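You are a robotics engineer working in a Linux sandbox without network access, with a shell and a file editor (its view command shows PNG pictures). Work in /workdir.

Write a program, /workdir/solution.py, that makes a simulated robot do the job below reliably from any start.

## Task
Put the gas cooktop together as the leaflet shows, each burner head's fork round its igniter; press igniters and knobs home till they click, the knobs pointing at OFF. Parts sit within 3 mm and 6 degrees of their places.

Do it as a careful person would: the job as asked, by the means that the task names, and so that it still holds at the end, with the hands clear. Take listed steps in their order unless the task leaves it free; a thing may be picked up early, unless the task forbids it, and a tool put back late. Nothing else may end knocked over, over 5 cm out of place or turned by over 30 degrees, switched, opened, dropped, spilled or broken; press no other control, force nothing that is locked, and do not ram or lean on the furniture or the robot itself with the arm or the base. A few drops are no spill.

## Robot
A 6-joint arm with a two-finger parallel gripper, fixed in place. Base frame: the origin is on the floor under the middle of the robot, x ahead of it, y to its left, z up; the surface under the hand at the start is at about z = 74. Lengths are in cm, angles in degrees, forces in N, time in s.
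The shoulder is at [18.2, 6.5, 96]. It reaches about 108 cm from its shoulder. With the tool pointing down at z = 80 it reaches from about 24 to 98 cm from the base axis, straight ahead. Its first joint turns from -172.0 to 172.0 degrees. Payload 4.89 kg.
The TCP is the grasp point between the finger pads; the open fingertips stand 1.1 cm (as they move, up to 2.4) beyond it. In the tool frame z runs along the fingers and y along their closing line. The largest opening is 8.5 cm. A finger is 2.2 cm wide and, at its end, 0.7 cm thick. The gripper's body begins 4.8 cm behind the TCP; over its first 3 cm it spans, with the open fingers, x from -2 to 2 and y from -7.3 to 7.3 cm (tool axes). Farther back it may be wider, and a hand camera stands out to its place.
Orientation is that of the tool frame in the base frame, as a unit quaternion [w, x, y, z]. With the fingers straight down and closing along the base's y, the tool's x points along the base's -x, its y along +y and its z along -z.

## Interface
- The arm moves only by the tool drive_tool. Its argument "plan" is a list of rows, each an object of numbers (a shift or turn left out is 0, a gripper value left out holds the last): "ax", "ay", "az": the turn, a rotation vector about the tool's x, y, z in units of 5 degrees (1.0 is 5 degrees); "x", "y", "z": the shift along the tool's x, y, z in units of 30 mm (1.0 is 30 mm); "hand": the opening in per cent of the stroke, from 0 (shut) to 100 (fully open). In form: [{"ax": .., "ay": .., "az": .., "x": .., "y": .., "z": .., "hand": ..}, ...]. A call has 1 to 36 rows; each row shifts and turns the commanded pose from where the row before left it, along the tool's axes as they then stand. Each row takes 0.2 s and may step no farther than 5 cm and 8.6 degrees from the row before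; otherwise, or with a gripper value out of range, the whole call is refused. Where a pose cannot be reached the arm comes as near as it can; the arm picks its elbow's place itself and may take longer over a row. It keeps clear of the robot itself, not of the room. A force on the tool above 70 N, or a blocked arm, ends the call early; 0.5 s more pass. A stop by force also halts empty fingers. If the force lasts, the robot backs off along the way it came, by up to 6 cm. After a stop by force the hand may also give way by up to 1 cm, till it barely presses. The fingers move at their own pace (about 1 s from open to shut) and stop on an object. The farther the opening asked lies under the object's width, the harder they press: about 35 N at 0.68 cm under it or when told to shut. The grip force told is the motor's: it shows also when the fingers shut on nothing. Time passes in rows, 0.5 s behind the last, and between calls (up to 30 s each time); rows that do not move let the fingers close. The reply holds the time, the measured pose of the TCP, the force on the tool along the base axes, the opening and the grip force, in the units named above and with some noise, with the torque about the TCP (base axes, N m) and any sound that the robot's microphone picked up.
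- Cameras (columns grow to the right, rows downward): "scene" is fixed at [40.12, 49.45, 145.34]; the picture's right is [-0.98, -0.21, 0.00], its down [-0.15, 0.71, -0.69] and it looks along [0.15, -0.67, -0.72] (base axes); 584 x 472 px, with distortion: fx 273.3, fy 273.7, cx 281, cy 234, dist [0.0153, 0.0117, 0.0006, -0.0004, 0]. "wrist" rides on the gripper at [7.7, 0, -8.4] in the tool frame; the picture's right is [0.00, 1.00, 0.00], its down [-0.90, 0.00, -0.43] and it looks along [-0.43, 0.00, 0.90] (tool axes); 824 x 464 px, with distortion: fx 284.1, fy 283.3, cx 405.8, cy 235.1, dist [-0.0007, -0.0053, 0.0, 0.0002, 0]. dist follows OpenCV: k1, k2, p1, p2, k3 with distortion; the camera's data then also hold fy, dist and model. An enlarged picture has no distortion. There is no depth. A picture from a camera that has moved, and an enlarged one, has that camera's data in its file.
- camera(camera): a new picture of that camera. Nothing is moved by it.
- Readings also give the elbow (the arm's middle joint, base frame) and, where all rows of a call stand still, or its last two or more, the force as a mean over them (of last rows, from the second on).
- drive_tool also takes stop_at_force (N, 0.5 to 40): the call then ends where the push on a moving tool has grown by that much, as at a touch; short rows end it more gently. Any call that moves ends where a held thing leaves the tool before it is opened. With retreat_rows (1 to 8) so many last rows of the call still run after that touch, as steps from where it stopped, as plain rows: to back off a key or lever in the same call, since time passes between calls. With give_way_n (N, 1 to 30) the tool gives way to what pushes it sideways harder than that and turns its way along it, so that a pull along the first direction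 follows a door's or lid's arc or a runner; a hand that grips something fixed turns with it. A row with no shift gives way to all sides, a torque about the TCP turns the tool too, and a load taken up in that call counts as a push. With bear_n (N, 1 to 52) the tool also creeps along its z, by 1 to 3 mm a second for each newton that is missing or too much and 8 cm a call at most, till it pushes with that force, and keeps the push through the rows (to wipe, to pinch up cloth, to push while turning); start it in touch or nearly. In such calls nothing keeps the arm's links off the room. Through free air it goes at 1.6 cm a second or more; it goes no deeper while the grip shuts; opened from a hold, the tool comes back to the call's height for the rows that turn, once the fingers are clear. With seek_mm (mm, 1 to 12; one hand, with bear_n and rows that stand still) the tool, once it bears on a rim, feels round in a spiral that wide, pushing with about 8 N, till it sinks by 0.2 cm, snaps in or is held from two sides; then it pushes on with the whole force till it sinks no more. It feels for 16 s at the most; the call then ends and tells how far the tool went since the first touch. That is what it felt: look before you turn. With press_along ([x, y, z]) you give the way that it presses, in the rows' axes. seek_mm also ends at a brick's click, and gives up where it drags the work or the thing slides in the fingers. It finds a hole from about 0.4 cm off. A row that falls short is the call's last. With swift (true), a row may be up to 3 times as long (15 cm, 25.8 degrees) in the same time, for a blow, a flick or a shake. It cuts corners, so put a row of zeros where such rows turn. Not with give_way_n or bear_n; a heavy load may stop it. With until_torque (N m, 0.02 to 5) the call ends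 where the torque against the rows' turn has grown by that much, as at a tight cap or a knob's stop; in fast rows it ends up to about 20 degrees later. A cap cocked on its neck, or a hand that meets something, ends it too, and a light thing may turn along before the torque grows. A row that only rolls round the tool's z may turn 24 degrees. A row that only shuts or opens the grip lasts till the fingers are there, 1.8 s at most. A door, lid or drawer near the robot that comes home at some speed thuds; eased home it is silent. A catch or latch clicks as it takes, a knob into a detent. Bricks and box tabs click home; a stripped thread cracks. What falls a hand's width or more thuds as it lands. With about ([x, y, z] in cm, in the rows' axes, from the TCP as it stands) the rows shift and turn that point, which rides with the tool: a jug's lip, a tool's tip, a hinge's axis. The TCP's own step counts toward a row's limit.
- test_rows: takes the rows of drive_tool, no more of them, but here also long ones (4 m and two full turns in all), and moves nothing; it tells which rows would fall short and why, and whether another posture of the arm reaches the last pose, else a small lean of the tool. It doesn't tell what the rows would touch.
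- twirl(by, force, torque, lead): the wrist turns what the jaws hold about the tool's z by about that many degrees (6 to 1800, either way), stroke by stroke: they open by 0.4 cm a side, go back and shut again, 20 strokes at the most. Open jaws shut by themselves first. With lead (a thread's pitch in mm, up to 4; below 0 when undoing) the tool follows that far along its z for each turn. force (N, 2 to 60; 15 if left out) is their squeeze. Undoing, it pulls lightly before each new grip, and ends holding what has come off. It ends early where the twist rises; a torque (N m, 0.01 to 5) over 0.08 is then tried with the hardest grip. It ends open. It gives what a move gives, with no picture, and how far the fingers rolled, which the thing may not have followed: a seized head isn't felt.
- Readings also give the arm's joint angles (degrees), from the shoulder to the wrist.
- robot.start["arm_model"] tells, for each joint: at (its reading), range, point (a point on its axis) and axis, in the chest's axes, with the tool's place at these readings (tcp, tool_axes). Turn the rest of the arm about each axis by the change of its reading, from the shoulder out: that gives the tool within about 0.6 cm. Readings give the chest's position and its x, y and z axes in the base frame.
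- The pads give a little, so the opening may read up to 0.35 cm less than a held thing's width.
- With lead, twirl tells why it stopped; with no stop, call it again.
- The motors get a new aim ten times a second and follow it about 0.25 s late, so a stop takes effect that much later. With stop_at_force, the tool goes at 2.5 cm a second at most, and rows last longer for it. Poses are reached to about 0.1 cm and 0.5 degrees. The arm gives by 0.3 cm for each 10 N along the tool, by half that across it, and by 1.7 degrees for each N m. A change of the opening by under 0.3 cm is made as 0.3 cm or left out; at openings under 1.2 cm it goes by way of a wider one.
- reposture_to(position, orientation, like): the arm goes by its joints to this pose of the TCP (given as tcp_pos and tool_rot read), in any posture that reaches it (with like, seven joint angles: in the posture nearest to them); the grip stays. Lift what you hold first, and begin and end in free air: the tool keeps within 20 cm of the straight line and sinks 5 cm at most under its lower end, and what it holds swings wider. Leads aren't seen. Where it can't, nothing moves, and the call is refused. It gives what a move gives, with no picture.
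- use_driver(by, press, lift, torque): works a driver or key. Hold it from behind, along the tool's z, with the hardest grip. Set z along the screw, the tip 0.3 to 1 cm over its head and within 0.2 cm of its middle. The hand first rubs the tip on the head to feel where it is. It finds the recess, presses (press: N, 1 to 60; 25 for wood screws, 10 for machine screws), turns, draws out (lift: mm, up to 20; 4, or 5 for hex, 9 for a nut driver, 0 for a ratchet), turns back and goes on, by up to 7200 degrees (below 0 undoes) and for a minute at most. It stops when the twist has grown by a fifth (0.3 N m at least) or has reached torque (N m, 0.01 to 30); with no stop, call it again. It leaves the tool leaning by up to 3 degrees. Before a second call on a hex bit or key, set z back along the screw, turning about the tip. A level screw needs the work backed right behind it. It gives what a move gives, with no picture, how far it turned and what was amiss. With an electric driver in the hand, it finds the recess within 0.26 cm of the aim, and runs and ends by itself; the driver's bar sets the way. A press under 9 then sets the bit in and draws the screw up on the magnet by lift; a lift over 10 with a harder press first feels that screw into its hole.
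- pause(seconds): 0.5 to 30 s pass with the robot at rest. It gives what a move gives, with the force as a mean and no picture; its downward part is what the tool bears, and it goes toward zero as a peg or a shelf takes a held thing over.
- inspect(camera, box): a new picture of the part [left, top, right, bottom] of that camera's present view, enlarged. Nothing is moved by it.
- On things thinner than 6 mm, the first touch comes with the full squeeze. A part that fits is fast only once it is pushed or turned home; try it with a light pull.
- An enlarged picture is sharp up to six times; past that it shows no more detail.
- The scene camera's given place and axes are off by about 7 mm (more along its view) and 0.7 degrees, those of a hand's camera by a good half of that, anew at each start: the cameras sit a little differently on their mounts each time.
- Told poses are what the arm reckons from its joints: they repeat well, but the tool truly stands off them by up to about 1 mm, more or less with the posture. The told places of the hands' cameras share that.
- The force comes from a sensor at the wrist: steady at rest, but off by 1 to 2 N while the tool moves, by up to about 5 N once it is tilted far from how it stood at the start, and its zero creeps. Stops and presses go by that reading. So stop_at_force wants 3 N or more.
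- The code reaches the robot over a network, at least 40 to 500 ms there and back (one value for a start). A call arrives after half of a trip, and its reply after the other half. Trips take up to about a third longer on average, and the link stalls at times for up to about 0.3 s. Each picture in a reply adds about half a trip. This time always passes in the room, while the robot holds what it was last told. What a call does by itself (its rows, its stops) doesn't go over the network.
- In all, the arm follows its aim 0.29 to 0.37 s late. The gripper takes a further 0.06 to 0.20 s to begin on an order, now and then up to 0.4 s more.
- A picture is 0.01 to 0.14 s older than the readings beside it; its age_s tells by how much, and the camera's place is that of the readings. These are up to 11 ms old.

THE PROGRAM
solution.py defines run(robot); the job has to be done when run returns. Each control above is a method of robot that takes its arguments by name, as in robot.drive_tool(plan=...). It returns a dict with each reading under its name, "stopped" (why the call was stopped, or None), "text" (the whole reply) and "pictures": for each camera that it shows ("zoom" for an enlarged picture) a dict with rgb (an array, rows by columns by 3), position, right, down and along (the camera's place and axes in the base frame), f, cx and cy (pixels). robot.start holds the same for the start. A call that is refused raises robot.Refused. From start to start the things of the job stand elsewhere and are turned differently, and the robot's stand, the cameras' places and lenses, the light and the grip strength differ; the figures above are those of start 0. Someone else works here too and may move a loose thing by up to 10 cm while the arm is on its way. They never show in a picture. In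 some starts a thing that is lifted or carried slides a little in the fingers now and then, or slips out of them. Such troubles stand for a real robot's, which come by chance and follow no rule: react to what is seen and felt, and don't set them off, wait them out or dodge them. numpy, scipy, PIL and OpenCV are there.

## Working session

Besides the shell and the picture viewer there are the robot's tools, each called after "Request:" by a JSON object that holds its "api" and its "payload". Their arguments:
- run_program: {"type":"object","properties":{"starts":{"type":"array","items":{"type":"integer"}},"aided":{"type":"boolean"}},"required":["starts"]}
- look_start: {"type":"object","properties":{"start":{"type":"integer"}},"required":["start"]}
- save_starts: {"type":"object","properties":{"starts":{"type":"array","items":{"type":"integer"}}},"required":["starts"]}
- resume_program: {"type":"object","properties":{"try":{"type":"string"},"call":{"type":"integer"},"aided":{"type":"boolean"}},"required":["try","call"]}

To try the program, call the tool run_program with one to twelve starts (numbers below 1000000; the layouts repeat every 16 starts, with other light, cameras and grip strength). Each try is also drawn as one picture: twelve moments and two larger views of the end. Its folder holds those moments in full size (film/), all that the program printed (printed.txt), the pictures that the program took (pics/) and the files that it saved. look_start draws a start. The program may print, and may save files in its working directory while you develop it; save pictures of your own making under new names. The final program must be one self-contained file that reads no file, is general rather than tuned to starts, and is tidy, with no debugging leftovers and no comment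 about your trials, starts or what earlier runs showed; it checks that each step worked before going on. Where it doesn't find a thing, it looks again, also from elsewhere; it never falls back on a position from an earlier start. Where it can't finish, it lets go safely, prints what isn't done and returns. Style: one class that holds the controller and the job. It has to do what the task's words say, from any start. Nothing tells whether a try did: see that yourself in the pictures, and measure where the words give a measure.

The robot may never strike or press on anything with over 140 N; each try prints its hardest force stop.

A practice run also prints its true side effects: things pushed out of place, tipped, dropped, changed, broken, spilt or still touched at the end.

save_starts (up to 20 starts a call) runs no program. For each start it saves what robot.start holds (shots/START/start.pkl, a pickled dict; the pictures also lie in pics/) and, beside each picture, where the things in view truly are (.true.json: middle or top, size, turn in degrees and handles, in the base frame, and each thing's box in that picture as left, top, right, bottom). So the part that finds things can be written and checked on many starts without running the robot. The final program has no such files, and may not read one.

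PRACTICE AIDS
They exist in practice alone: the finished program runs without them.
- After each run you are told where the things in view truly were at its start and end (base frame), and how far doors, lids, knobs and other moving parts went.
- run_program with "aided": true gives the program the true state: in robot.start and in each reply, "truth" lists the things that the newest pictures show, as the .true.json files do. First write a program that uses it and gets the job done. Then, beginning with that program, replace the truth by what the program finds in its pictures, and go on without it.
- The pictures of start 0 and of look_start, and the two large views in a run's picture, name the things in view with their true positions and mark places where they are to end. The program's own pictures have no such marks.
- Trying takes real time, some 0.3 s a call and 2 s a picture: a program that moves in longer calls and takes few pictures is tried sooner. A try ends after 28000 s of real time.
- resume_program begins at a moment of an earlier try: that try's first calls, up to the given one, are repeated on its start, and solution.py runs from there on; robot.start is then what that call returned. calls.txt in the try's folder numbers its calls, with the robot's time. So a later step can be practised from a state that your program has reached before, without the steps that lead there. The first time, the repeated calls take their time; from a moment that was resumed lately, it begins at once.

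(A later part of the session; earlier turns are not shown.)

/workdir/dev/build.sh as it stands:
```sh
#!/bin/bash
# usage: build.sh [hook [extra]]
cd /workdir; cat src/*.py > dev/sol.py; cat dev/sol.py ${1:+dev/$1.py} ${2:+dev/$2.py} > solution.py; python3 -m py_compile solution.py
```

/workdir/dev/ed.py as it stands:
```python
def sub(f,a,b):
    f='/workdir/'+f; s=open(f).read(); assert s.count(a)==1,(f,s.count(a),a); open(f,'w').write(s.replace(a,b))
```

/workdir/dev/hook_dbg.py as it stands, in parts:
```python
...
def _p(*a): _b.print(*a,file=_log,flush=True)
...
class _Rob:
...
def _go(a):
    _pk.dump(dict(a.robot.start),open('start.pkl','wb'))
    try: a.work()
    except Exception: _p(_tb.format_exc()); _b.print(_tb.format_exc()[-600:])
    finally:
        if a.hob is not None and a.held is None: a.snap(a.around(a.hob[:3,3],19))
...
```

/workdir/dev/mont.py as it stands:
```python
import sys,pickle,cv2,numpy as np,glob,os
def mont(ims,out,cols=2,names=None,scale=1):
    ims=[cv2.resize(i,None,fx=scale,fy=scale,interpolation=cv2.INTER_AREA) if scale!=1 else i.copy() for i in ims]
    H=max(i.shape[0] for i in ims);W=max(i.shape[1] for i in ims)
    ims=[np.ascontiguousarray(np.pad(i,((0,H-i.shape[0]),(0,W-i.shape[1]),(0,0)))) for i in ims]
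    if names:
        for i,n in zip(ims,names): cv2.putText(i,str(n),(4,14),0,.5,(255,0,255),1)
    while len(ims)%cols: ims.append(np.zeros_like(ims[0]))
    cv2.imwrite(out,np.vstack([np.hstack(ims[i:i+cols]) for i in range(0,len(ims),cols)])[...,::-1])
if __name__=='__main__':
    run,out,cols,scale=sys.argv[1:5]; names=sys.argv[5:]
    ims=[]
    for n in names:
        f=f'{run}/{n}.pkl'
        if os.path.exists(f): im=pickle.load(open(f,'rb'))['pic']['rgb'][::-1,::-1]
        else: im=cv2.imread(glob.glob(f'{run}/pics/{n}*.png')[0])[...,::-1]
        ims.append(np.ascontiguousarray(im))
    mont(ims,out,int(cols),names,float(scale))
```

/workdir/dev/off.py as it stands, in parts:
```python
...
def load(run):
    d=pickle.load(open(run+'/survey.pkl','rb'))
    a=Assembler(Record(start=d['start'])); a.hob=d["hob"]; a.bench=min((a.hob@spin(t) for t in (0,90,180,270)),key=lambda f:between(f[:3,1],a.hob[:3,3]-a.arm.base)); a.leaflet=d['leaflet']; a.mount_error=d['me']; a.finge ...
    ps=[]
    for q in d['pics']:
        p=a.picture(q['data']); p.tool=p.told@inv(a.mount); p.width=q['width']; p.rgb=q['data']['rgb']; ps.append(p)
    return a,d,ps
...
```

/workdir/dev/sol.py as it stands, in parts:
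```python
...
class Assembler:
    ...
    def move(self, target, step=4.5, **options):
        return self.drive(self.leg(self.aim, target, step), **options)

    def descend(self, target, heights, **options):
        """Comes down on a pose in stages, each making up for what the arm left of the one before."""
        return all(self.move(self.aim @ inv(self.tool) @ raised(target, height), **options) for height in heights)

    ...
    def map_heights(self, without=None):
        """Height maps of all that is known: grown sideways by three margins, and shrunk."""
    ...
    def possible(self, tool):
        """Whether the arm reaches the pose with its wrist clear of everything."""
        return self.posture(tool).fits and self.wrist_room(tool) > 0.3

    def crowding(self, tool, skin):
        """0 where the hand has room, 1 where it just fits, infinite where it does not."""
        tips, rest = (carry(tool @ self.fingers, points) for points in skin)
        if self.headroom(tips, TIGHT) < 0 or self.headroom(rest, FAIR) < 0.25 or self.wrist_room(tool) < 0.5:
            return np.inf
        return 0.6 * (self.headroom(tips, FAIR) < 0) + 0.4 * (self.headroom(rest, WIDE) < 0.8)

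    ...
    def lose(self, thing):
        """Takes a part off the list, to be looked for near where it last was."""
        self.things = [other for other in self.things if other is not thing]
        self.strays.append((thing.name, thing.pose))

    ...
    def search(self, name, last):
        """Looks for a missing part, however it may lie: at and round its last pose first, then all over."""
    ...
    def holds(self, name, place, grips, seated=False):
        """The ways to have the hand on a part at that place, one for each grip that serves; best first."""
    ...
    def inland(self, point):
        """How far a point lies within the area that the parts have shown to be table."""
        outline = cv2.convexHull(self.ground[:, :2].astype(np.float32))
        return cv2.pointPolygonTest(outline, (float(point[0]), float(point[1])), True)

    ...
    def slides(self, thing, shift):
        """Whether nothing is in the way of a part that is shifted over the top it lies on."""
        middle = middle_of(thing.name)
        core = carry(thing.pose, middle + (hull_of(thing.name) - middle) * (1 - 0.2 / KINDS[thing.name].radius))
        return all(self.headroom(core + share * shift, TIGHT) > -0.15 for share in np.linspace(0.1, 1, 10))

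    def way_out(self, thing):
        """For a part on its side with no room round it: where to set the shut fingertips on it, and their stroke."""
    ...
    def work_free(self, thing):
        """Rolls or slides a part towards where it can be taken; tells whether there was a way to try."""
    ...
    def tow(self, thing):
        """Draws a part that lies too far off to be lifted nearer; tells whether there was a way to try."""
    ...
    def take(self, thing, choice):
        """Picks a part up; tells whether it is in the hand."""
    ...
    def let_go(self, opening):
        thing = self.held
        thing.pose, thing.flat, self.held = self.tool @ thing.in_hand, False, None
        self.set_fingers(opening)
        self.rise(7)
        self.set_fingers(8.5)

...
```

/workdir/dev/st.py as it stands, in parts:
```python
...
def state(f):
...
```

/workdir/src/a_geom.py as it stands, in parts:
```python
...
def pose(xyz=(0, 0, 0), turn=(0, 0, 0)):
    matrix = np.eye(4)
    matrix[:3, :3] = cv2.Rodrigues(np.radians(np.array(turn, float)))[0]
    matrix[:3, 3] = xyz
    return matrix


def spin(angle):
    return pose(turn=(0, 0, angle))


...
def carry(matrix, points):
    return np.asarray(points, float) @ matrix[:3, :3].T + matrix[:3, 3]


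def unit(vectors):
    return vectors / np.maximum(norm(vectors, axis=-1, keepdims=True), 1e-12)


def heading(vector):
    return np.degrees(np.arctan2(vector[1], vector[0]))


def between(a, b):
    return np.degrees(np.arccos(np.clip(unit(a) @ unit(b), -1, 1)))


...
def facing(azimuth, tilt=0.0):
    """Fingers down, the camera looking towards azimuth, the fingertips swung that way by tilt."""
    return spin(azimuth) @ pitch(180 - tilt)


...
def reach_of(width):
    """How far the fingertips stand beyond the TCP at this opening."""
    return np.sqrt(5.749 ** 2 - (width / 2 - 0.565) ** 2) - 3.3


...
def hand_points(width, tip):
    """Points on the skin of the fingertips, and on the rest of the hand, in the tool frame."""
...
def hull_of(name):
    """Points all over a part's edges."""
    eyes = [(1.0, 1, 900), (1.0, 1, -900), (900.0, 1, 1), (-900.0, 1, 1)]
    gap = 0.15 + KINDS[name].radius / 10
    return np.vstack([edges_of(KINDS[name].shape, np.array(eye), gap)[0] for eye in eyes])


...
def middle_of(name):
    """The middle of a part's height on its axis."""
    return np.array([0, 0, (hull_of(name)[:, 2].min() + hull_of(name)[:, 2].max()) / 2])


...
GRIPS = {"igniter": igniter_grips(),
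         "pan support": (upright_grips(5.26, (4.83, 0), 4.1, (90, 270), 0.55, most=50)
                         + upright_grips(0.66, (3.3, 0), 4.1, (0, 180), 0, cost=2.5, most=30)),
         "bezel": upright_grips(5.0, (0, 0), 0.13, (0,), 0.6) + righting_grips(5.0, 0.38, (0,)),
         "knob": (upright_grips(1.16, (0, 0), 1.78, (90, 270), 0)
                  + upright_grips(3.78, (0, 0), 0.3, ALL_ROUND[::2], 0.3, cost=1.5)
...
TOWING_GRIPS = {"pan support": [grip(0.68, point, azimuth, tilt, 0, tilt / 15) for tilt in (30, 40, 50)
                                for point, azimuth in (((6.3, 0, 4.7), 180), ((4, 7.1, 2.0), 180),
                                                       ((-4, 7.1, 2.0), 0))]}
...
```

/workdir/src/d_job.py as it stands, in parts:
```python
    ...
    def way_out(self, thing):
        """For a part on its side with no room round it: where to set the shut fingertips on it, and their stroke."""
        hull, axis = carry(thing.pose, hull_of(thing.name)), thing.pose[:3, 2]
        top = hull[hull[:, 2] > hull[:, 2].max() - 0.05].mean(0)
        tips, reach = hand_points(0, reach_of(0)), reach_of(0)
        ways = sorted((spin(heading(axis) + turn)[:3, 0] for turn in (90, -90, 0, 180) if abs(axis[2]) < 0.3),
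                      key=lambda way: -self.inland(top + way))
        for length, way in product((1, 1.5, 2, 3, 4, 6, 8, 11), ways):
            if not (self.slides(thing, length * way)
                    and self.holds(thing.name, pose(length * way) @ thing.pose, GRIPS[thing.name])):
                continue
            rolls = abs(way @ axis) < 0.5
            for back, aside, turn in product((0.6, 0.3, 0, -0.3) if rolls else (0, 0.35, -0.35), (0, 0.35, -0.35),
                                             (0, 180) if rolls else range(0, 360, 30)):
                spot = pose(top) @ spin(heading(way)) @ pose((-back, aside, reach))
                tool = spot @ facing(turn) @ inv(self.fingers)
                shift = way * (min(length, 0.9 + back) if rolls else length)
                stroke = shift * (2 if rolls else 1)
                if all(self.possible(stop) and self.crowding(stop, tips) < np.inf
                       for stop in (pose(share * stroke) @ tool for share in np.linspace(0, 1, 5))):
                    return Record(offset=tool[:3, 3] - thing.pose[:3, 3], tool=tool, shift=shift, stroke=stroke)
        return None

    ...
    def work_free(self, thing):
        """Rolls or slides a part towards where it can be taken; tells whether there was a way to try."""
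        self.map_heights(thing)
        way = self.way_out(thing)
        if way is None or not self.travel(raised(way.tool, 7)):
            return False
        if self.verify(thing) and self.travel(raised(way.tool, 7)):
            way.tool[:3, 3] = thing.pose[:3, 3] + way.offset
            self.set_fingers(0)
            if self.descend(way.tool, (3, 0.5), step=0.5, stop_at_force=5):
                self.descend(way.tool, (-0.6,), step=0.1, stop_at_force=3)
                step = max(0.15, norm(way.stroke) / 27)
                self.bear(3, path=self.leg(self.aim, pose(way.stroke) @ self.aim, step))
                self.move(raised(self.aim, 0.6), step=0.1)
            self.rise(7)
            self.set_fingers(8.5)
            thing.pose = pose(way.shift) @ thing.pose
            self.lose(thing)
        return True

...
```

```bash
cd /workdir/dev && cat > mc5.py <<'E'
# why do the saved cases fail
from st import *
import collections
for f in sorted(glob.glob('/tmp/ig_1_*.pkl'))[:45]:
    pf,p=pickle.load(open(f,'rb')); a,d,_=state(pf)
    t=[t for t in a.things if t.name=='igniter' and not t.seat][0]; t.pose=p; a.map_heights(t)
    axis=p[:3,2]; ok=[]
    for turn in range(0,360,45):
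        way=spin(heading(axis)+turn)[:3,0]
        for L in (1,1.5,2,3,4,6,8,11):
            if not a.slides(t,L*way): break
            if a.holds('igniter',pose(L*way)@p,GRIPS['igniter']): ok.append((turn,L)); break
    t0=time.time(); w=a.way_out(t)
    print(f[8:-4],carry(inv(a.bench)@p,middle_of('igniter'))[:2].round(1),'dir %.0f'%heading((inv(a.bench)@p)[:3,2]),ok,'OK' if w else '','%.1f'%(time.time()-t0))
E
python3 mc5.py
```

```text
1_0 [ -6.5 -13.2] dir -19 [(225, 3), (270, 3)]  0.9
1_10 [ -3.3 -13.9] dir -65 []  0.1
1_103 [ -6.1 -13.6] dir -10 [(225, 4)]  0.7
1_112 [ -3.3 -13.6] dir -118 [(315, 4)]  0.1
1_115 [  1.6 -14. ] dir 64 [(135, 1), (180, 1), (225, 1), (270, 1)] OK 0.3
1_122 [ -3.5 -14.3] dir -146 []  0.3
1_124 [-11.3 -16.4] dir -97 [(0, 3), (45, 1.5)] OK 0.6
1_138 [ -5.5 -15.1] dir 170 [(0, 1.5)]  0.9
1_140 [ -8.1 -13.3] dir 144 [(45, 8), (90, 1.5), (135, 3)]  0.8
1_162 [ -1.7 -13.4] dir 16 [(315, 6)]  0.5
1_164 [  2.4 -13.5] dir 13 []  0.5
1_166 [ -2.2 -15.3] dir 34 [(180, 3)]  1.1
1_17 [ -8.2 -13.7] dir 92 [(90, 6), (135, 1), (180, 1), (225, 1)]  1.6
1_173 [ -0.7 -13.2] dir -160 [(0, 6)]  0.7
1_174 [  6.3 -16. ] dir 122 [(45, 1.5), (225, 2), (270, 1)]  0.4
1_186 [  5.7 -14.2] dir -34 [(0, 2)]  0.9
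1_187 [ -5.  -13.9] dir 169 []  0.6
1_194 [  5.3 -14.3] dir 4 [(0, 4), (180, 1.5)]  1.0
1_20 [  0.6 -13.6] dir 48 []  0.2
1_200 [ -7.3 -13.9] dir 49 [(135, 11), (180, 3), (225, 2)]  0.6
1_202 [  7.  -14.1] dir 17 [(270, 3), (315, 1.5)]  1.2
1_209 [  2.5 -14.3] dir 5 [(180, 6)]  1.0
1_211 [ -3.3 -14. ] dir 132 []  0.1
1_24 [ -2.  -15.1] dir -43 [(45, 6)]  0.4
1_3 [ -9.2 -14.3] dir 155 []  0.2
1_34 [  5.6 -16.2] dir 36 [(315, 2)]  0.5
1_37 [  6.2 -14.5] dir 169 [(45, 1), (90, 1), (135, 1), (180, 2)]  1.3
1_42 [  4.2 -14.7] dir 41 [(180, 1.5), (225, 1), (270, 1), (315, 2)] OK 0.6
1_46 [ -3.8 -13.4] dir 159 [(45, 6)]  0.5
1_53 [  4.9 -14.1] dir 151 [(180, 2)]  0.8
1_54 [ -4.1 -15.2] dir 38 [(180, 1), (225, 1)] OK 0.2
1_70 [ 10.5 -15. ] dir -18 [(0, 1.5), (45, 1)] OK 0.3
1_75 [ -0.6 -13.3] dir 156 []  0.3
1_80 [ -6.9 -13.7] dir 58 [(135, 4), (180, 1.5)]  0.9
1_85 [ -9.8 -14.1] dir -153 []  0.4
1_88 [-11.3 -14.1] dir 82 [(135, 1)]  0.4
1_93 [ -4.2 -20.9] dir -49 [(0, 2), (45, 6)] OK 0.2
1_97 [ -8.8 -15.2] dir 43 [(135, 8), (180, 1), (225, 1), (270, 1), (315, 4)] OK 0.5
```

```bash
cd /workdir && python3 - <<'E'
import sys; sys.path.insert(0,'dev')
from ed import sub
sub('src/d_job.py','''            for back, aside, turn in product((0.6, 0.3, 0, -0.3) if rolls else (0, 0.35, -0.35), (0, 0.35, -0.35),
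                                             (0, 180) if rolls else range(0, 360, 30)):
                spot = pose(top) @ spin(heading(way)) @ pose((-back, aside, reach))
                tool = spot @ facing(turn) @ inv(self.fingers)
''','''            backs, turns = ((0.6, 0.3, 0, -0.3), (0, 180)) if rolls else ((0, 0.35, -0.35), range(0, 360, 30))
            for tilt, back, aside, turn in product((0, 15, -15), backs, (0, 0.35, -0.35), turns):
                spot = pose(top) @ spin(heading(way)) @ pose((-back, aside, 0))
                tool = spot @ facing(turn, tilt) @ pose((0, 0, -reach)) @ inv(self.fingers)
''')
sub('src/d_job.py','if self.descend(way.tool, (3, 0.5), step=0.5','if self.descend(way.tool, (3, 0.7), step=0.5')
E
dev/build.sh hook_dbg; cd dev; python3 mc5.py | grep -v "\[\]" | cut -c1-110
```

```text
1_0 [ -6.5 -13.2] dir -19 [(225, 3), (270, 3)]  1.0
1_103 [ -6.1 -13.6] dir -10 [(225, 4)]  0.6
1_112 [ -3.3 -13.6] dir -118 [(315, 4)]  0.1
1_115 [  1.6 -14. ] dir 64 [(135, 1), (180, 1), (225, 1), (270, 1)] OK 0.3
1_124 [-11.3 -16.4] dir -97 [(0, 3), (45, 1.5)] OK 1.1
1_138 [ -5.5 -15.1] dir 170 [(0, 1.5)] OK 0.3
1_140 [ -8.1 -13.3] dir 144 [(45, 8), (90, 1.5), (135, 3)] OK 0.3
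1_162 [ -1.7 -13.4] dir 16 [(315, 6)]  0.8
1_166 [ -2.2 -15.3] dir 34 [(180, 3)] OK 0.6
1_17 [ -8.2 -13.7] dir 92 [(90, 6), (135, 1), (180, 1), (225, 1)] OK 0.2
1_173 [ -0.7 -13.2] dir -160 [(0, 6)]  1.0
1_174 [  6.3 -16. ] dir 122 [(45, 1.5), (225, 2), (270, 1)] OK 0.1
1_186 [  5.7 -14.2] dir -34 [(0, 2)] OK 0.5
1_194 [  5.3 -14.3] dir 4 [(0, 4), (180, 1.5)] OK 0.3
1_200 [ -7.3 -13.9] dir 49 [(135, 11), (180, 3), (225, 2)] OK 0.4
1_202 [  7.  -14.1] dir 17 [(270, 3), (315, 1.5)] OK 0.7
1_209 [  2.5 -14.3] dir 5 [(180, 6)] OK 0.7
1_24 [ -2.  -15.1] dir -43 [(45, 6)]  0.4
1_34 [  5.6 -16.2] dir 36 [(315, 2)]  0.5
1_37 [  6.2 -14.5] dir 169 [(45, 1), (90, 1), (135, 1), (180, 2)] OK 0.2
1_42 [  4.2 -14.7] dir 41 [(180, 1.5), (225, 1), (270, 1), (315, 2)] OK 0.2
1_46 [ -3.8 -13.4] dir 159 [(45, 6)]  0.5
1_53 [  4.9 -14.1] dir 151 [(180, 2)] OK 1.1
1_54 [ -4.1 -15.2] dir 38 [(180, 1), (225, 1)] OK 0.2
1_70 [ 10.5 -15. ] dir -18 [(0, 1.5), (45, 1)] OK 0.2
1_80 [ -6.9 -13.7] dir 58 [(135, 4), (180, 1.5)] OK 0.3
1_88 [-11.3 -14.1] dir 82 [(135, 1)]  0.4
1_93 [ -4.2 -20.9] dir -49 [(0, 2), (45, 6)] OK 0.2
1_97 [ -8.8 -15.2] dir 43 [(135, 8), (180, 1), (225, 1), (270, 1), (315, 4)] OK 0.2
```

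```bash
cd /workdir && cat > dev/x_free.py <<'E'
# practice only: exercises work_free() and tow()
class Free(Dev):
    craft=None
    def way_out(self,thing):
        if self.craft is None: return super().way_out(thing)
        rolls,tilt,turn,length=self.craft
        hull,axis=carry(thing.pose,hull_of(thing.name)),thing.pose[:3,2]
        top=hull[hull[:,2]>hull[:,2].max()-0.05].mean(0); tips=hand_points(0,reach_of(0))
        for t in ((90,-90) if rolls else (0,180)):
            way=spin(heading(axis)+t)[:3,0]; back=0.3*rolls
            for tu,ti in ((turn,tilt),(turn+180,-tilt)):
                tool=pose(top)@spin(heading(way))@pose((-back,0,0))@facing(tu,ti)@pose((0,0,-reach_of(0)))@inv(self.fingers)
                shift=way*(min(length,0.9+back) if rolls else length); stroke=shift*(2 if rolls else 1)
                if self.slides(thing,shift) and all(self.possible(s) and self.crowding(s,tips)<np.inf for s in (tool,pose(stroke)@tool)):
                    self.want=shift
                    return Record(offset=tool[:3,3]-thing.pose[:3,3],tool=tool,shift=shift,stroke=stroke)
    def prepare(self):
        ok=super().prepare()
        for k,craft in enumerate([(False,0,0,3),(False,15,90,3),(False,15,0,3),(True,15,0,2),(True,-15,0,2),(False,0,60,5)]):
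            igs=sorted([t for t in self.things if t.name=='igniter'],key=lambda t:(inv(self.bench)@t.pose)[0,3])
            for t in (igs if k%2 else igs[::-1]):
                self.craft=craft; p=t.pose.copy()
                if self.work_free(t):
                    while self.strays: self.search(*self.strays.pop(0))
                    q=self.things[-1].pose
                    _p('#%d INJECT'%self.robot.n,craft,'want',self.want,'got',(q-p)[:3,3],'turn %.0f'%between(q[:3,2],p[:3,2]),self.things[-1].name); break
        self.craft=None
        t=max([t for t in self.things if t.name=='pan support'],key=lambda t:norm(t.pose[:2,3]-self.arm.base[:2]))
        self.map_heights(t); out=unit((t.pose[:3,3]-self.arm.base)*(1,1,0))
        for L in np.arange(12,0,-0.5):
            ch=self.holds(t.name,pose(L*out)@t.pose,TOWING_GRIPS[t.name])
            if ch and self.slides(t,L*out) and self.inland(t.pose[:3,3])>-1: break
        L-=0.5
        _p('INJECT push',L,norm((t.pose[:3,3]-self.arm.base)[:2])+L)
        if self.take(t,ch[0]):
            self.move(pose(L*out)@self.aim,step=0.4,stop_at_force=15); self.let_go(ch[0].opening); self.lose(t)
        return ok
def run(robot): _go(Free(_Rob(robot)))
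E
dev/build.sh hook_dbg x_free
```

```text
(no output)
```

Request:
{"api": "run_program", "payload": {"starts": [9,10,13]}}

```text
start 9: the program ran to its end; ended at 689 s after 342 calls; force stops 0; side effects: none; picture: runs/035_start9/film.png
truly, at the start (base frame, cm): two-burner cooktop body middle [70.0, -28.8, 77.6], turned -135.0 degrees; large drip ring middle [96.5, 5.8, 74.6], turned -102.0 degrees; large burner head middle [76.0, 4.1, 75.0], turned -79.0 degrees; large flame cap middle [82.2, -7.4, 74.7], turned -107.0 degrees; pan support middle [111.6, -15.1, 76.7], turned -100.0 degrees; chrome bezel middle [93.9, -31.9, 74.4], turned 106.0 degrees; small drip ring middle [40.7, -58.3, 74.6], turned 128.0 degrees; small burner head middle [61.3, -55.9, 75.0], turned -71.0 degrees; small flame cap middle [52.5, -44.4, 74.7], turned 93.0 degrees; pan support middle [54.6, -69.7, 76.7], turned 126.0 degrees; chrome bezel middle [32.7, -44.7, 74.4], turned -159.0 degrees; gas knob middle [66.0, -8.9, 75.5], turned -112.0 degrees; white igniter middle [52.7, -14.9, 74.6], turned -150.0 degrees; gas knob middle [39.3, -35.3, 75.5], turned 61.0 degrees; white igniter middle [48.9, -27.7, 74.6], turned -173.0 degrees; igniter holder middle [57.8, -16.6, 74.8], turned -135.0 degrees
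truly, at the end (base frame, cm): two-burner cooktop body middle [70.0, -28.9, 77.6], turned -135.0 degrees; large drip ring middle [78.4, -25.6, 79.6], turned -133.0 degrees; large burner head middle [78.4, -26.4, 81.0], turned -90.0 degrees; large flame cap middle [78.4, -25.7, 82.1], turned -167.0 degrees; pan support middle [119.5, -16.1, 76.7], turned -101.0 degrees; chrome bezel middle [93.9, -31.9, 74.4], turned 106.0 degrees; small drip ring middle [66.8, -37.3, 79.6], turned 158.0 degrees; small burner head middle [66.9, -38.0, 81.0], turned -90.0 degrees; small flame cap middle [66.8, -37.3, 82.1], turned 153.0 degrees; pan support middle [78.4, -25.8, 81.7], turned 135.0 degrees; gas knob middle [66.0, -8.9, 75.5], turned -112.0 degrees; white igniter middle [78.4, -29.4, 81.4], turned 106.0 degrees; white igniter middle [66.8, -40.5, 81.4], turned 90.0 degrees; igniter holder middle [57.8, -16.6, 74.8], turned -135.0 degrees; gas cooktop leaflet middle [91.5, -55.6, 87.3], turned -134.0 degrees
truly, parts that move: red mailer right inner wall turns from 90 (shut) to 0 (open) degrees: 0 at the start, 0 to 0 on the way, 0 at the end
Not done: the pan support of the small burner.
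Not done: the bezel of the large burner.
Not done: the bezel of the small burner.
Not done: the knob of the large burner.
Not done: the knob of the small burner.

start 10: the program ran to its end; ended at 873 s after 453 calls; force stops 0; side effects: none; picture: runs/035_start10/film.png
truly, at the start (base frame, cm): two-burner cooktop body middle [68.1, -18.9, 77.6], turned -136.0 degrees; large drip ring middle [83.0, 17.8, 74.6], turned -126.0 degrees; large burner head middle [98.2, -5.7, 75.0], turned 37.0 degrees; large flame cap middle [86.2, 2.8, 74.7], turned 30.0 degrees; pan support middle [109.3, 7.8, 76.7], turned -85.0 degrees; chrome bezel middle [65.7, 5.0, 74.4], turned 20.0 degrees; small drip ring middle [37.8, -43.1, 74.6], turned -34.0 degrees; small burner head middle [59.2, -42.0, 75.0], turned -10.0 degrees; small flame cap middle [47.3, -34.5, 74.7], turned 24.0 degrees; pan support middle [52.9, -58.4, 76.7], turned 141.0 degrees; chrome bezel middle [28.6, -33.6, 74.4], turned -91.0 degrees; gas knob middle [73.2, 9.4, 75.5], turned -162.0 degrees; white igniter middle [59.0, 2.5, 74.6], turned 127.0 degrees; gas knob middle [35.1, -26.5, 75.5], turned 154.0 degrees; white igniter middle [42.7, -14.6, 74.6], turned 114.0 degrees; igniter holder middle [54.2, -6.0, 74.8], turned -135.0 degrees
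truly, at the end (base frame, cm): two-burner cooktop body middle [68.0, -19.0, 77.6], turned -136.0 degrees; large drip ring middle [76.4, -15.9, 79.6], turned -142.0 degrees; large burner head middle [76.5, -16.6, 81.0], turned -90.0 degrees; large flame cap middle [76.5, -15.9, 82.1], turned -1.0 degrees; pan support middle [64.7, -27.4, 81.7], turned -136.0 degrees; chrome bezel middle [68.1, -7.3, 79.4], turned 20.0 degrees; small drip ring middle [64.7, -27.4, 79.6], turned -3.0 degrees; small burner head middle [64.7, -28.0, 81.0], turned -91.0 degrees; small flame cap middle [64.7, -27.3, 82.1], turned 38.0 degrees; pan support middle [76.4, -16.0, 81.7], turned 134.0 degrees; chrome bezel middle [56.3, -18.7, 79.4], turned -46.0 degrees; gas knob middle [68.1, -7.3, 81.4], turned -136.0 degrees; white igniter middle [76.4, -19.7, 81.4], turned 151.0 degrees; gas knob middle [56.3, -18.7, 81.4], turned -136.0 degrees; white igniter middle [64.6, -30.6, 81.4], turned 120.0 degrees; igniter holder middle [54.2, -6.0, 74.8], turned -135.0 degrees
truly, parts that move: red mailer right inner wall turns from 90 (shut) to 0 (open) degrees: 0 at the start, 0 to 0 on the way, 0 at the end

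start 13: the program ran to its end; ended at 4533 s after 1921 calls; force stops 0; side effects: none; picture: runs/035_start13/film.png
truly, at the start (base frame, cm): two-burner cooktop body middle [66.5, -26.2, 77.6], turned -135.0 degrees; large drip ring middle [84.0, 9.8, 74.6], turned 52.0 degrees; large burner head middle [94.0, -14.7, 75.0], turned -151.0 degrees; large flame cap middle [85.6, -10.7, 74.7], turned -43.0 degrees; pan support middle [111.1, -5.2, 76.7], turned -16.0 degrees; chrome bezel middle [73.0, 1.5, 74.4], turned 9.0 degrees; small drip ring middle [26.7, -46.6, 74.6], turned 112.0 degrees; small burner head middle [65.4, -65.4, 75.0], turned -165.0 degrees; small flame cap middle [41.2, -36.9, 74.7], turned 41.0 degrees; pan support middle [41.8, -60.0, 76.7], turned -134.0 degrees; chrome bezel middle [69.6, -48.5, 74.4], turned -65.0 degrees; gas knob middle [79.4, -3.0, 75.5], turned 149.0 degrees; white igniter middle [43.4, -21.1, 74.6], turned -74.0 degrees; gas knob middle [54.0, -53.4, 75.5], turned -21.0 degrees; white igniter middle [42.8, -28.0, 74.6], turned 16.0 degrees; igniter holder middle [54.2, -13.1, 74.8], turned -135.0 degrees
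truly, at the end (base frame, cm): two-burner cooktop body middle [66.3, -26.4, 77.6], turned -135.0 degrees; large drip ring middle [74.7, -23.1, 79.6], turned 23.0 degrees; large burner head middle [74.7, -23.8, 81.0], turned -90.0 degrees; large flame cap middle [74.8, -23.1, 82.1], turned -103.0 degrees; pan support middle [63.2, -34.8, 81.7], turned -45.0 degrees; chrome bezel middle [66.2, -14.7, 79.4], turned -36.0 degrees; small drip ring middle [63.3, -34.8, 79.6], turned 157.0 degrees; small burner head middle [63.2, -35.5, 81.0], turned -90.0 degrees; small flame cap middle [63.2, -34.7, 82.1], turned 56.0 degrees; pan support middle [74.8, -23.1, 81.7], turned -135.0 degrees; chrome bezel middle [54.6, -26.4, 79.4], turned -61.0 degrees; gas knob middle [66.2, -14.7, 81.4], turned -134.0 degrees; white igniter middle [63.2, -38.0, 81.4], turned 138.0 degrees; gas knob middle [54.7, -26.3, 81.4], turned -134.0 degrees; white igniter middle [74.7, -26.9, 81.4], turned -12.0 degrees; igniter holder middle [54.2, -13.1, 74.8], turned -135.0 degrees
Not done: the bezel of the small burner.
```

```bash
cd /workdir && for r in 035_start9 035_start10 035_start13; do echo == $r; grep -nE "INJECT| tow |plan pan" runs/$r/log.txt | cut -c1-170 | head -14; done; echo; grep -n -A25 "advance ==== large pan support True" runs/035_start9/log.txt | cut -c1-150 | head -30
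```

```text
== 035_start9
49:#59 INJECT (False, 0, 0, 3) want [2.61 1.48 0.  ] got [ 0.07 -0.22 -0.  ] turn 2 igniter
61:#77 INJECT (False, 15, 90, 3) want [2.65 1.4  0.  ] got [-0.09  0.13  0.  ] turn 0 igniter
72:#92 INJECT (False, 15, 0, 3) want [2.65 1.41 0.  ] got [2.47 1.22 0.01] turn 1 igniter
82:#107 INJECT (True, 15, 0, 2) want [-0.55  1.07  0.  ] got [-0.59  1.12  0.  ] turn 0 igniter
92:#122 INJECT (True, -15, 0, 2) want [-0.15  1.19  0.  ] got [-0.14  1.34  0.  ] turn 1 igniter
103:#138 INJECT (False, 0, 60, 5) want [4.45 2.29 0.  ] got [ 0.03 -0.03 -0.01] turn 0 igniter
104:INJECT push 8.0 114.58703795925047
220:#313 plan pan support at (-44.1 25.7 -4.95 tilt 0) cost inf  
221:#313 plan pan support at (39.8 17.9 -4.98 tilt 0) cost 0.5 w5.3 tilt 0->0 open 7.1 seat 
233:#330 plan pan support at (-44.1 25.7 -4.95 tilt 0) cost inf  
234:#330 tow False 
243:#335 plan pan support at (-44.1 25.7 -4.95 tilt 0) cost inf  
244:#335 tow False 
253:#340 plan pan support at (-44.1 25.8 -4.93 tilt 0) cost inf  
== 035_start10
50:#57 INJECT (False, 0, 0, 3) want [ 1.24 -2.73  0.  ] got [ 0.94 -9.89  0.  ] turn 54 igniter
60:#72 INJECT (False, 15, 90, 3) want [ 1.78 -2.41  0.  ] got [ 0.28 -0.56  0.  ] turn 3 igniter
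70:#87 INJECT (False, 15, 0, 3) want [-1.5 -2.6 -0. ] got [-0.59 -1.22  0.01] turn 0 igniter
80:#102 INJECT (True, 15, 0, 2) want [0.93 0.76 0.  ] got [0.96 0.82 0.  ] turn 0 igniter
90:#117 INJECT (True, -15, 0, 2) want [ 1.04 -0.6   0.  ] got [ 1.12 -0.61  0.  ] turn 0 igniter
101:#133 INJECT (False, 0, 60, 5) want [ 3.15 -3.88  0.  ] got [-0.05  0.04 -0.  ] turn 0 igniter
102:INJECT push 11.0 114.7301178696293
208:#293 plan pan support at (38.5 17.4 -5.02 tilt 0) cost 0.5 w5.3 tilt 0->0 open 7.1 seat 
220:#310 plan pan support at (-56.5 16.7 -4.95 tilt 0) cost inf  
224:#321 tow True 
229:#324 plan pan support at (-52.3 12.3 -4.97 tilt 0) cost inf  
233:#335 tow True 
239:#339 plan pan support at (-47.8 8.6 -5.00 tilt 0) cost 3.2 w5.3 tilt 40->40 open 7.1 seat 
== 035_start13
48:#58 INJECT (False, 0, 0, 3) want [-2.89 -0.81 -0.  ] got [-0.    0.07 -0.01] turn 1 igniter
58:#73 INJECT (False, 15, 90, 3) want [-0.79  2.9   0.  ] got [0.29 0.99 0.02] turn 15 igniter
69:#88 INJECT (False, 15, 0, 3) want [-1.51  2.59  0.  ] got [-0.49  0.62  0.  ] turn 0 igniter
79:#103 INJECT (True, 15, 0, 2) want [-1.04 -0.61  0.  ] got [-1.05 -0.63  0.  ] turn 0 igniter
89:#118 INJECT (True, -15, 0, 2) want [-0.34  1.15  0.  ] got [-0.36  1.15  0.01] turn 0 igniter
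99:#134 INJECT (False, 0, 60, 5) want [-2.52  4.32  0.  ] got [-6.02 -2.5  -0.01] turn 157 igniter
100:INJECT push 8.5 113.70266579158026
208:#296 plan pan support at (-52.0 22.8 -4.93 tilt 0) cost inf  
209:#296 plan pan support at (41.4 6.3 -4.99 tilt 0) cost 0.5 w5.3 tilt 0->0 open 7.1 seat 
221:#313 plan pan support at (-52.0 22.8 -4.93 tilt 0) cost inf  
225:#324 tow True 
231:#328 plan pan support at (-48.1 18.4 -5.00 tilt 0) cost 4.1 w5.3 tilt 50->50 open 7.1 STAGE (-32.5 9.7 -5.00 tilt 0) 
254:#355 plan pan support at (-48.1 18.5 -5.00 tilt 0) cost 4.9 w5.3 tilt 50->50 open 7.1 STAGE (-32.5 9.7 -5.00 tilt 0) 
282:#388 plan pan support at (-48.1 18.4 -5.00 tilt 0) cost 5.6 w5.3 tilt 50->50 open 7.1 STAGE (-40.5 -2.3 -5.00 tilt 0) 

232:#330 advance ==== large pan support True open 5 t=657 cpu=87 
233-#330 plan pan support at (-44.1 25.7 -4.95 tilt 0) cost inf  
234-#330 tow False 
235-#330 work_free False 
236-#330 lose LOST pan support at (-44.1 25.7 -4.95 tilt 0) 
237-#330 advance ==== small pan support False open 5 t=657 cpu=87 
238-#332 attitudes ['(-44.0 25.7 -4.94 tilt 0)', '(-44.0 25.7 -4.94 tilt 0)'] [5s]
239-#332 examine False [5s]
240-#334 scan [(1.81, 'pan support'), (1.82, 'pan support')] [4s]
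241-   fit#335 pan support d=(0.01 0.02 0.04|0.0 0.0 0.0) o0.99 i0.79 s1.00 g0.01 
242-#335 search pan support missing [] [9s]
243-#335 plan pan support at (-44.1 25.7 -4.95 tilt 0) cost inf  
244-#335 tow False 
245-#335 work_free False 
246-#335 lose LOST pan support at (-44.1 25.7 -4.95 tilt 0) 
247-#335 advance ==== small pan support False open 5 t=667 cpu=96 
248-#337 attitudes ['(-44.1 25.7 -4.94 tilt 0)', '(-44.1 25.7 -4.94 tilt 0)'] [5s]
249-#337 examine False [5s]
250-#339 scan [(1.8, 'pan support')] [4s]
251-   fit#340 pan support d=(0.02 0.04 0.05|0.0 0.0 0.0) o0.99 i0.80 s1.00 g0.04 
252-#340 search pan support missing [] [9s]
253-#340 plan pan support at (-44.1 25.8 -4.93 tilt 0) cost inf  
254-#340 tow False 
255-#340 work_free False 
256-#340 lose LOST pan support at (-44.1 25.8 -4.93 tilt 0) 
257-#340 advance ==== small pan support False open 5 t=680 cpu=105 
```

```bash
cd /workdir && grep -n -A75 "advance ==== large bezel" runs/035_start13/log.txt | grep -v "stage h" | cut -c1-150 | head -80
```

```text
315:#437 advance ==== large bezel True open 3 t=897 cpu=120 
316-#437 plan bezel at (13.5 17.9 -5.02 tilt 0) cost 0.5 w5.0 tilt 0->0 open 6.8 seat 
317-   fit#439 bezel d=(0.02 -0.05 0.05|0.0 0.0 0.0) o1.00 i1.00 s1.00 g0.03 
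318-#444 take (True, 'w', 4.93) 
319-   fit#446 hob d=(0.25 0.04 0.00|0.0 0.0 0.2) o0.79 i0.99 s0.08 g0.03 
320-   fit#447 bezel d=(0.00 0.01 0.05|0.0 0.0 -0.0) o0.86 i1.00 s1.00 g0.03 
323-   #450 stop=4 stop: row 15: touch F [-0.2, 0.5, 0.6] w 4.83 z 81.19 
325-#450 lower (True, '(-0.00 -0.03 0.04|0.0 -0.2 0.0)', 'Fz', 0.6) 
326-   fit#454 bezel d=(-0.05 -0.04 0.03|-0.1 0.0 -0.0) o0.98 i0.99 s0.89 g0.01 
327-   fit#456 bezel d=(-0.08 0.01 0.01|0.1 -0.0 -0.0) o0.99 i1.00 s0.88 g0.03 
328-#456 advance ==== small bezel True open 2 t=930 cpu=121 
329-#456 plan knob at (-25.6 -7.5 -5.01 tilt 0) cost 0.8 w1.2 tilt 0->0 open 3.0 seat 
330-   fit#458 knob d=(-0.06 0.07 0.02|0.0 0.0 -0.5) o0.99 i0.97 s1.00 g0.02 mark 1.35
331-#463 take (True, 'w', 1.22) 
332-   fit#465 hob d=(0.23 0.02 0.01|0.0 0.0 0.2) o0.83 i0.89 s0.11 g0.01 
333-   fit#466 knob d=(-0.02 0.01 0.01|1.0 0.3 -0.5) o1.00 i0.92 s0.65 g0.01 mark 0.52
336-   #469 stop=4 stop: row 17: touch F [0.3, 0.5, 0.7] w 1.22 z 84.17 
338-   #470 bear=14 stop:  F [-2.4, 1.9, 13.3] w 1.22 z 84.09 
339-   #472 bear=22 stop:  F [-5.1, 3.2, 22.1] w 1.22 z 84.0 snap
340-#474 lower (True, '(0.01 -0.02 0.01|0.2 -0.1 0.1)', 'Fz', 12.8) 
341-   fit#478 knob d=(-0.01 -0.04 0.01|0.2 0.1 0.3) o1.00 i0.96 s1.00 g0.04 mark 0.89
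342-#478 advance ==== large knob True open 1 t=972 cpu=122 
343-#478 plan knob at (28.1 10.2 -5.00 tilt 0) cost 0.9 w1.2 tilt 0->0 open 3.0 seat 
344-   fit#480 knob d=(0.01 -0.03 -0.00|0.0 0.0 0.1) o0.97 i0.98 s1.00 g0.02 mark 0.90
345-#485 take (True, 'w', 1.22) 
346-   fit#487 hob d=(0.21 0.03 0.01|0.0 0.0 0.2) o0.85 i0.88 s0.12 g0.03 
347-   fit#488 knob d=(-0.03 0.00 0.01|0.5 0.3 -0.1) o0.99 i0.96 s0.68 g0.02 mark 0.40
350-   #491 stop=4 stop: row 17: touch F [0.1, 0.4, 0.4] w 1.22 z 84.19 
352-   #492 bear=14 stop:  F [-2.4, 2.6, 12.2] w 1.22 z 84.16 
353-   #494 bear=22 stop:  F [-4.2, 4.2, 21.9] w 1.22 z 84.06 snap
354-#496 lower (True, '(0.01 0.04 -0.00|0.2 -0.1 0.1)', 'Fz', 10.2) 
355-   fit#500 knob d=(0.04 0.01 -0.01|0.3 0.1 0.2) o1.00 i0.98 s1.00 g0.05 mark 0.90
356-   fit#502 knob d=(0.01 -0.04 -0.04|-0.5 -0.5 0.6) o0.95 i0.77 s1.00 g0.02 mark 1.17
357-#502 advance ==== small knob True open 0 t=1019 cpu=123 
358-   fit#504 bezel d=(-0.01 0.03 -0.02|0.2 -0.1 0.0) o0.98 i1.00 s0.58 g0.02 
359-   fit#505 large burner head d=(0.07 -0.20 -0.03|-0.0 -0.1 -0.5) o0.97 i0.90 s0.31 g0.02 
360-   fit#506 knob d=(-0.04 -0.07 -0.05|-0.7 -0.1 1.5) o0.99 i0.86 s1.00 g0.02 mark 0.92
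361-   fit#507 large flame cap d=(-0.08 -0.15 -0.06|-0.2 0.4 -0.0) o0.94 i0.80 s0.80 g0.02 
362-   fit#508 large drip ring d=(-0.09 -0.14 -0.03|0.0 0.1 -0.0) o0.93 i0.93 s0.64 g0.02 
363-   fit#509 pan support d=(-0.29 0.05 -0.04|0.0 -0.0 0.2) o0.81 i0.80 s0.97 g0.02 
364-   fit#511 pan support d=(-0.31 0.08 0.03|0.0 0.0 0.2) o0.92 i0.70 s0.97 g0.03 
365-   fit#513 pan support d=(-0.31 0.10 0.03|0.2 0.1 0.2) o0.92 i0.74 s0.98 g0.01 
366-#513 lose LOST pan support at (-8.2 3.6 0.02 tilt 0) 
367-#513 verify False 
368-   fit#514 igniter d=(0.22 -0.05 0.07|0.9 -0.4 0.0) o0.99 i0.96 s0.56 g0.01 
369-   fit#516 small flame cap d=(-0.02 -0.12 0.05|0.3 -0.6 -0.0) o1.00 i0.87 s0.89 g0.03 
370-   fit#517 small drip ring d=(-0.08 0.19 -0.03|-0.0 -0.1 0.0) o0.95 i0.95 s0.70 g0.04 
371-   fit#518 small burner head d=(0.15 -0.14 0.04|0.6 -1.1 -1.0) o0.96 i0.89 s0.32 g0.04 
372-#518 port_turn 1.3 
373-   fit#519 bezel d=(-0.08 -0.03 0.00|0.1 -0.2 -0.0) o1.00 i1.00 s0.56 g0.04 
374-   fit#521 bezel d=(-0.08 -0.01 0.01|0.1 -0.0 -0.0) o0.98 i0.98 s0.52 g0.02 
375-   fit#523 bezel d=(-0.04 -0.02 0.01|-0.0 -0.1 -0.0) o0.97 i0.97 s0.54 g0.04 
376-#523 lose LOST bezel at (8.5 -8.4 0.00 tilt 0) 
377-#523 verify False 
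378-   fit#524 knob d=(0.00 0.05 -0.05|1.1 -0.1 -0.6) o1.00 i0.88 s1.00 g0.05 mark 1.37
379-   fit#525 igniter d=(0.15 -0.08 0.02|0.5 -0.7 -0.0) o0.95 i0.95 s0.40 g0.04 
380-   fit#526 pan support d=(-0.03 0.00 0.06|-0.2 -0.0 -0.0) o0.90 i0.74 s0.98 g0.04 
381-#526 review False 
382-#528 attitudes ['(-7.9 3.5 0.04 tilt 0)', '(-8.1 3.2 -0.59 tilt 7)'] [6s]
383-#530 triangulate (1.65, 8.3, '(-7.9 3.5 0.03 tilt 0)') [3s]
384-#530 examine ('(-7.9 3.5 0.00 tilt 0)', 'flat', '') [9s]
385-#530 search pan support missing ['bezel'] [9s]
386-#532 scan [] 
387-#532 scan_fallen ('bezel', [(1.78, 2.1, '(8.6 -8.6 1.17 tilt 173)'), (1.78, 2.0, '(8.4 -8.5 0.64 tilt 25)'), (1.37, 0.5, '(-9.3 -12.3 -3.06 tilt 9
388-#533 attitudes ['(8.5 -8.5 0.01 tilt 6)', '(8.6 -8.6 0.65 tilt 161)'] [4s]
389-#535 triangulate 0 [3s]
390-#535 examine False [7s]
```

```bash
cd /workdir && grep -nE " hob d" runs/035_start13/log.txt | head -20 | cut -c1-100; sed -n 221,312p runs/035_start13/log.txt | grep -v "stage h" | cut -c1-150; python3 - <<'E'
import glob,re,numpy as np
v=[]
for f in glob.glob('/workdir/runs/03[1-4]*/log.txt'):
    for l in open(f):
        m=re.search(r' hob d=\((\S+) (\S+) (\S+)\|',l)
        if m: v.append(np.hypot(float(m[1]),float(m[2])))
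print(len(v),np.percentile(v,[50,90,99,100]))
E
```

```text
112:   fit#159 hob d=(-0.01 0.01 0.01|0.0 0.0 -0.0) o0.99 i0.88 s0.20 g0.02 
123:   fit#176 hob d=(-0.02 0.06 0.04|0.0 0.0 -0.0) o0.97 i0.86 s0.25 g0.04 
134:   fit#193 hob d=(-0.02 0.03 0.04|0.0 0.0 0.1) o0.98 i0.88 s0.23 g0.02 
147:   fit#213 hob d=(0.01 0.07 0.07|0.0 0.0 -0.0) o1.00 i0.88 s0.29 g0.06 
163:   fit#237 hob d=(-0.00 -0.01 0.04|0.0 0.0 -0.0) o0.94 i0.88 s0.26 g0.04 
175:   fit#254 hob d=(0.01 0.02 0.04|0.0 0.0 0.0) o1.00 i0.88 s0.39 g0.03 
187:   fit#271 hob d=(-0.01 0.04 0.03|0.0 0.0 -0.0) o0.98 i0.84 s0.26 g0.04 
199:   fit#288 hob d=(0.00 0.01 0.02|0.0 0.0 -0.0) o0.99 i0.78 s0.27 g0.03 
212:   fit#305 hob d=(-0.01 0.00 0.02|0.0 0.0 -0.0) o0.97 i0.86 s0.26 g0.03 
295:   fit#412 hob d=(0.20 0.00 0.02|0.0 0.0 0.2) o1.00 i0.82 s0.19 g0.01 
307:   fit#429 hob d=(0.21 0.02 0.01|0.0 0.0 0.2) o0.79 i0.91 s0.05 g0.04 
319:   fit#446 hob d=(0.25 0.04 0.00|0.0 0.0 0.2) o0.79 i0.99 s0.08 g0.03 
332:   fit#465 hob d=(0.23 0.02 0.01|0.0 0.0 0.2) o0.83 i0.89 s0.11 g0.01 
346:   fit#487 hob d=(0.21 0.03 0.01|0.0 0.0 0.2) o0.85 i0.88 s0.12 g0.03 
464:   fit#626 hob d=(0.19 0.02 0.03|0.0 0.0 0.0) o0.99 i0.77 s0.18 g0.03 
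#313 plan pan support at (-52.0 22.8 -4.93 tilt 0) cost inf  
   fit#315 pan support d=(-0.06 -0.00 -0.00|0.0 0.0 0.0) o0.99 i0.84 s1.00 g0.06 
#320 take (True, 'w', 0.67) 
#324 lose LOST pan support at (-48.2 18.5 -4.90 tilt 0) 
#324 tow True 
#324 advance ==== small pan support True open 5 t=684 cpu=89 
#326 attitudes ['(-48.1 18.4 -4.94 tilt 0)', '(-48.0 18.2 -5.01 tilt 2)'] [5s]
#328 triangulate (1.76, 8.9, '(-48.1 18.4 -4.95 tilt 0)') 
#328 examine ('(-48.1 18.4 -5.00 tilt 0)', 'flat', '') [8s]
#328 search pan support missing [] [8s]
#328 plan pan support at (-48.1 18.4 -5.00 tilt 0) cost 4.1 w5.3 tilt 50->50 open 7.1 STAGE (-32.5 9.7 -5.00 tilt 0) 
   fit#330 pan support d=(0.01 0.02 0.05|0.0 0.0 -0.2) o0.91 i0.70 s0.71 g0.03 
#335 take (True, 'w', 5.28) 
   #336  stop: row 13: the arm was blocked (forearm on something outside) F [0.5, 0.4, -5.8] w 5.28 z 82.1 
#336 travel False 
   fit#339 pan support d=(0.04 -0.15 -0.14|-1.2 -1.0 0.1) o0.95 i0.66 s0.89 g0.03 
   #341 stop=6 stop: row 4: the arm was blocked (forearm on something outside) F [0.0, 0.4, -5.0] w 5.28 z 83.18 
#341 lower (False, '(-0.35 0.33 2.12|0.7 0.4 -0.0)', 'Fz', -5.0) 
   fit#344 pan support d=(0.08 -0.11 -0.11|-1.1 -0.8 0.1) o0.97 i0.64 s0.90 g0.03 
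   #345 stop=6 stop: row 3: the arm was blocked (forearm on something outside) F [-0.1, 0.5, -5.2] w 5.28 z 83.21 
#345 lower (False, '(-0.43 -0.00 2.11|0.2 0.2 0.1)', 'Fz', -5.2) 
#346 set_down False 
   #348 stop=6 stop: row 10: touch F [0.2, 0.0, -3.2] w 5.28 z 81.43 
#351 lose LOST pan support at (-47.8 18.3 -4.85 tilt 3) 
#351 put_back  
#351 advance ==== small pan support True open 5 t=736 cpu=98 
#353 attitudes ['(-48.0 18.5 -4.95 tilt 0)', '(-48.0 18.5 -4.95 tilt 0)'] [5s]
#355 triangulate (1.76, 8.8, '(-48.1 18.5 -4.98 tilt 0)') 
#355 examine ('(-48.1 18.5 -5.00 tilt 0)', 'flat', '') [7s]
#355 search pan support missing [] [7s]
#355 plan pan support at (-48.1 18.5 -5.00 tilt 0) cost 4.9 w5.3 tilt 50->50 open 7.1 STAGE (-32.5 9.7 -5.00 tilt 0) 
   fit#357 pan support d=(0.01 0.02 0.06|0.0 0.0 -0.2) o0.91 i0.71 s0.71 g0.06 
#362 take (True, 'w', 5.28) 
   fit#364 pan support d=(-0.00 0.00 -0.02|0.3 -0.1 0.4) o0.97 i0.65 s0.88 g0.04 
   #366 stop=6 stop: row 2: the arm was blocked (forearm on something outside) F [0.2, 0.0, -5.0] w 5.28 z 83.05 
#366 lower (False, '(-0.40 -0.44 2.24|0.2 0.2 -0.0)', 'Fz', -5.0) 
   fit#369 pan support d=(0.00 0.00 0.00|0.0 -0.0 -0.0) o0.97 i0.64 s0.88 g0.03 
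   #372 stop=4 stop: row 6: the arm was blocked (forearm on something outside) F [0.2, 0.2, -5.3] w 5.28 z 83.27 
#372 lower (False, '(-0.49 -0.26 2.48|0.8 0.3 0.1)', 'Fz', -5.3) 
   fit#375 pan support d=(0.00 -0.00 -0.00|-0.0 -0.0 -0.0) o0.97 i0.66 s0.88 g0.04 
   #378 stop=4 stop: row 6: the arm was blocked (forearm on something outside) F [-1.9, 0.0, -3.3] w 5.28 z 82.35 
#378 lower (False, '(-0.03 0.20 1.54|0.5 0.1 0.0)', 'Fz', -3.3) 
#379 set_down False 
#384 lose LOST pan support at (-48.1 18.4 -4.90 tilt 0) 
#384 put_back  
#384 advance ==== small pan support True open 5 t=797 cpu=107 
#386 attitudes ['(-48.1 18.4 -4.97 tilt 0)', '(-48.1 18.4 -5.24 tilt 4)'] [5s]
#388 triangulate (1.69, 8.4, '(-48.1 18.4 -4.99 tilt 0)') 
#388 examine ('(-48.1 18.4 -5.00 tilt 0)', 'flat', '') [8s]
#388 search pan support missing [] [8s]
#388 plan pan support at (-48.1 18.4 -5.00 tilt 0) cost 5.6 w5.3 tilt 50->50 open 7.1 STAGE (-40.5 -2.3 -5.00 tilt 0) 
   fit#390 pan support d=(-0.01 -0.01 0.06|0.0 0.0 -0.2) o0.92 i0.69 s0.70 g0.02 
#395 take (True, 'w', 5.28) 
   fit#397 pan support d=(0.00 -0.01 -0.00|0.5 0.1 0.2) o0.96 i0.64 s0.89 g0.07 
   #400 stop=4 stop: row 8: touch F [0.4, 1.7, -2.1] w 5.28 z 81.05 
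#400 lower (True, '(-0.05 -0.03 0.08|-0.1 0.3 0.1)', 'Fz', -2.1) 
#403 advance ==== small pan support True open 5 t=837 cpu=118 
#403 plan pan support at (-40.5 -2.3 -5.00 tilt 0) cost 0.5 w5.3 tilt 0->0 open 7.1 seat 
   fit#405 pan support d=(-0.08 0.04 0.02|0.0 0.0 -0.1) o0.89 i0.75 s0.97 g0.03 
#410 take (True, 'w', 5.28) 
   fit#412 hob d=(0.20 0.00 0.02|0.0 0.0 0.2) o1.00 i0.82 s0.19 g0.01 
   fit#413 pan support d=(-0.03 -0.07 0.08|0.1 -0.1 0.1) o0.90 i0.61 s0.84 g0.03 
   #416 stop=4 stop: row 13: touch F [0.1, 1.5, -2.5] w 5.28 z 85.26 
#416 lower (True, '(0.01 -0.01 0.09|-0.0 0.0 0.1)', 'Fz', -2.5) 
   fit#420 pan support d=(0.03 -0.00 0.09|-0.1 -0.0 0.0) o0.93 i0.64 s0.96 g0.06 
#420 advance ==== small pan support True open 4 t=868 cpu=119 
#420 plan bezel at (-24.3 -15.1 -5.02 tilt 0) cost 0.5 w5.0 tilt 0->0 open 6.8 seat 
   fit#422 bezel d=(-0.04 -0.04 0.04|0.0 0.0 0.0) o0.99 i1.00 s1.00 g0.03 
#427 take (True, 'w', 4.96) 
   fit#429 hob d=(0.21 0.02 0.01|0.0 0.0 0.2) o0.79 i0.91 s0.05 g0.04 
   fit#430 bezel d=(0.01 0.01 0.03|0.1 0.1 -0.0) o0.93 i0.99 s1.00 g0.05 
   #433 stop=4 stop: row 15: touch F [0.2, 0.3, 0.5] w 4.96 z 81.24 
224 [0.04242641 0.0936965  0.14103931 0.15033296]
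```

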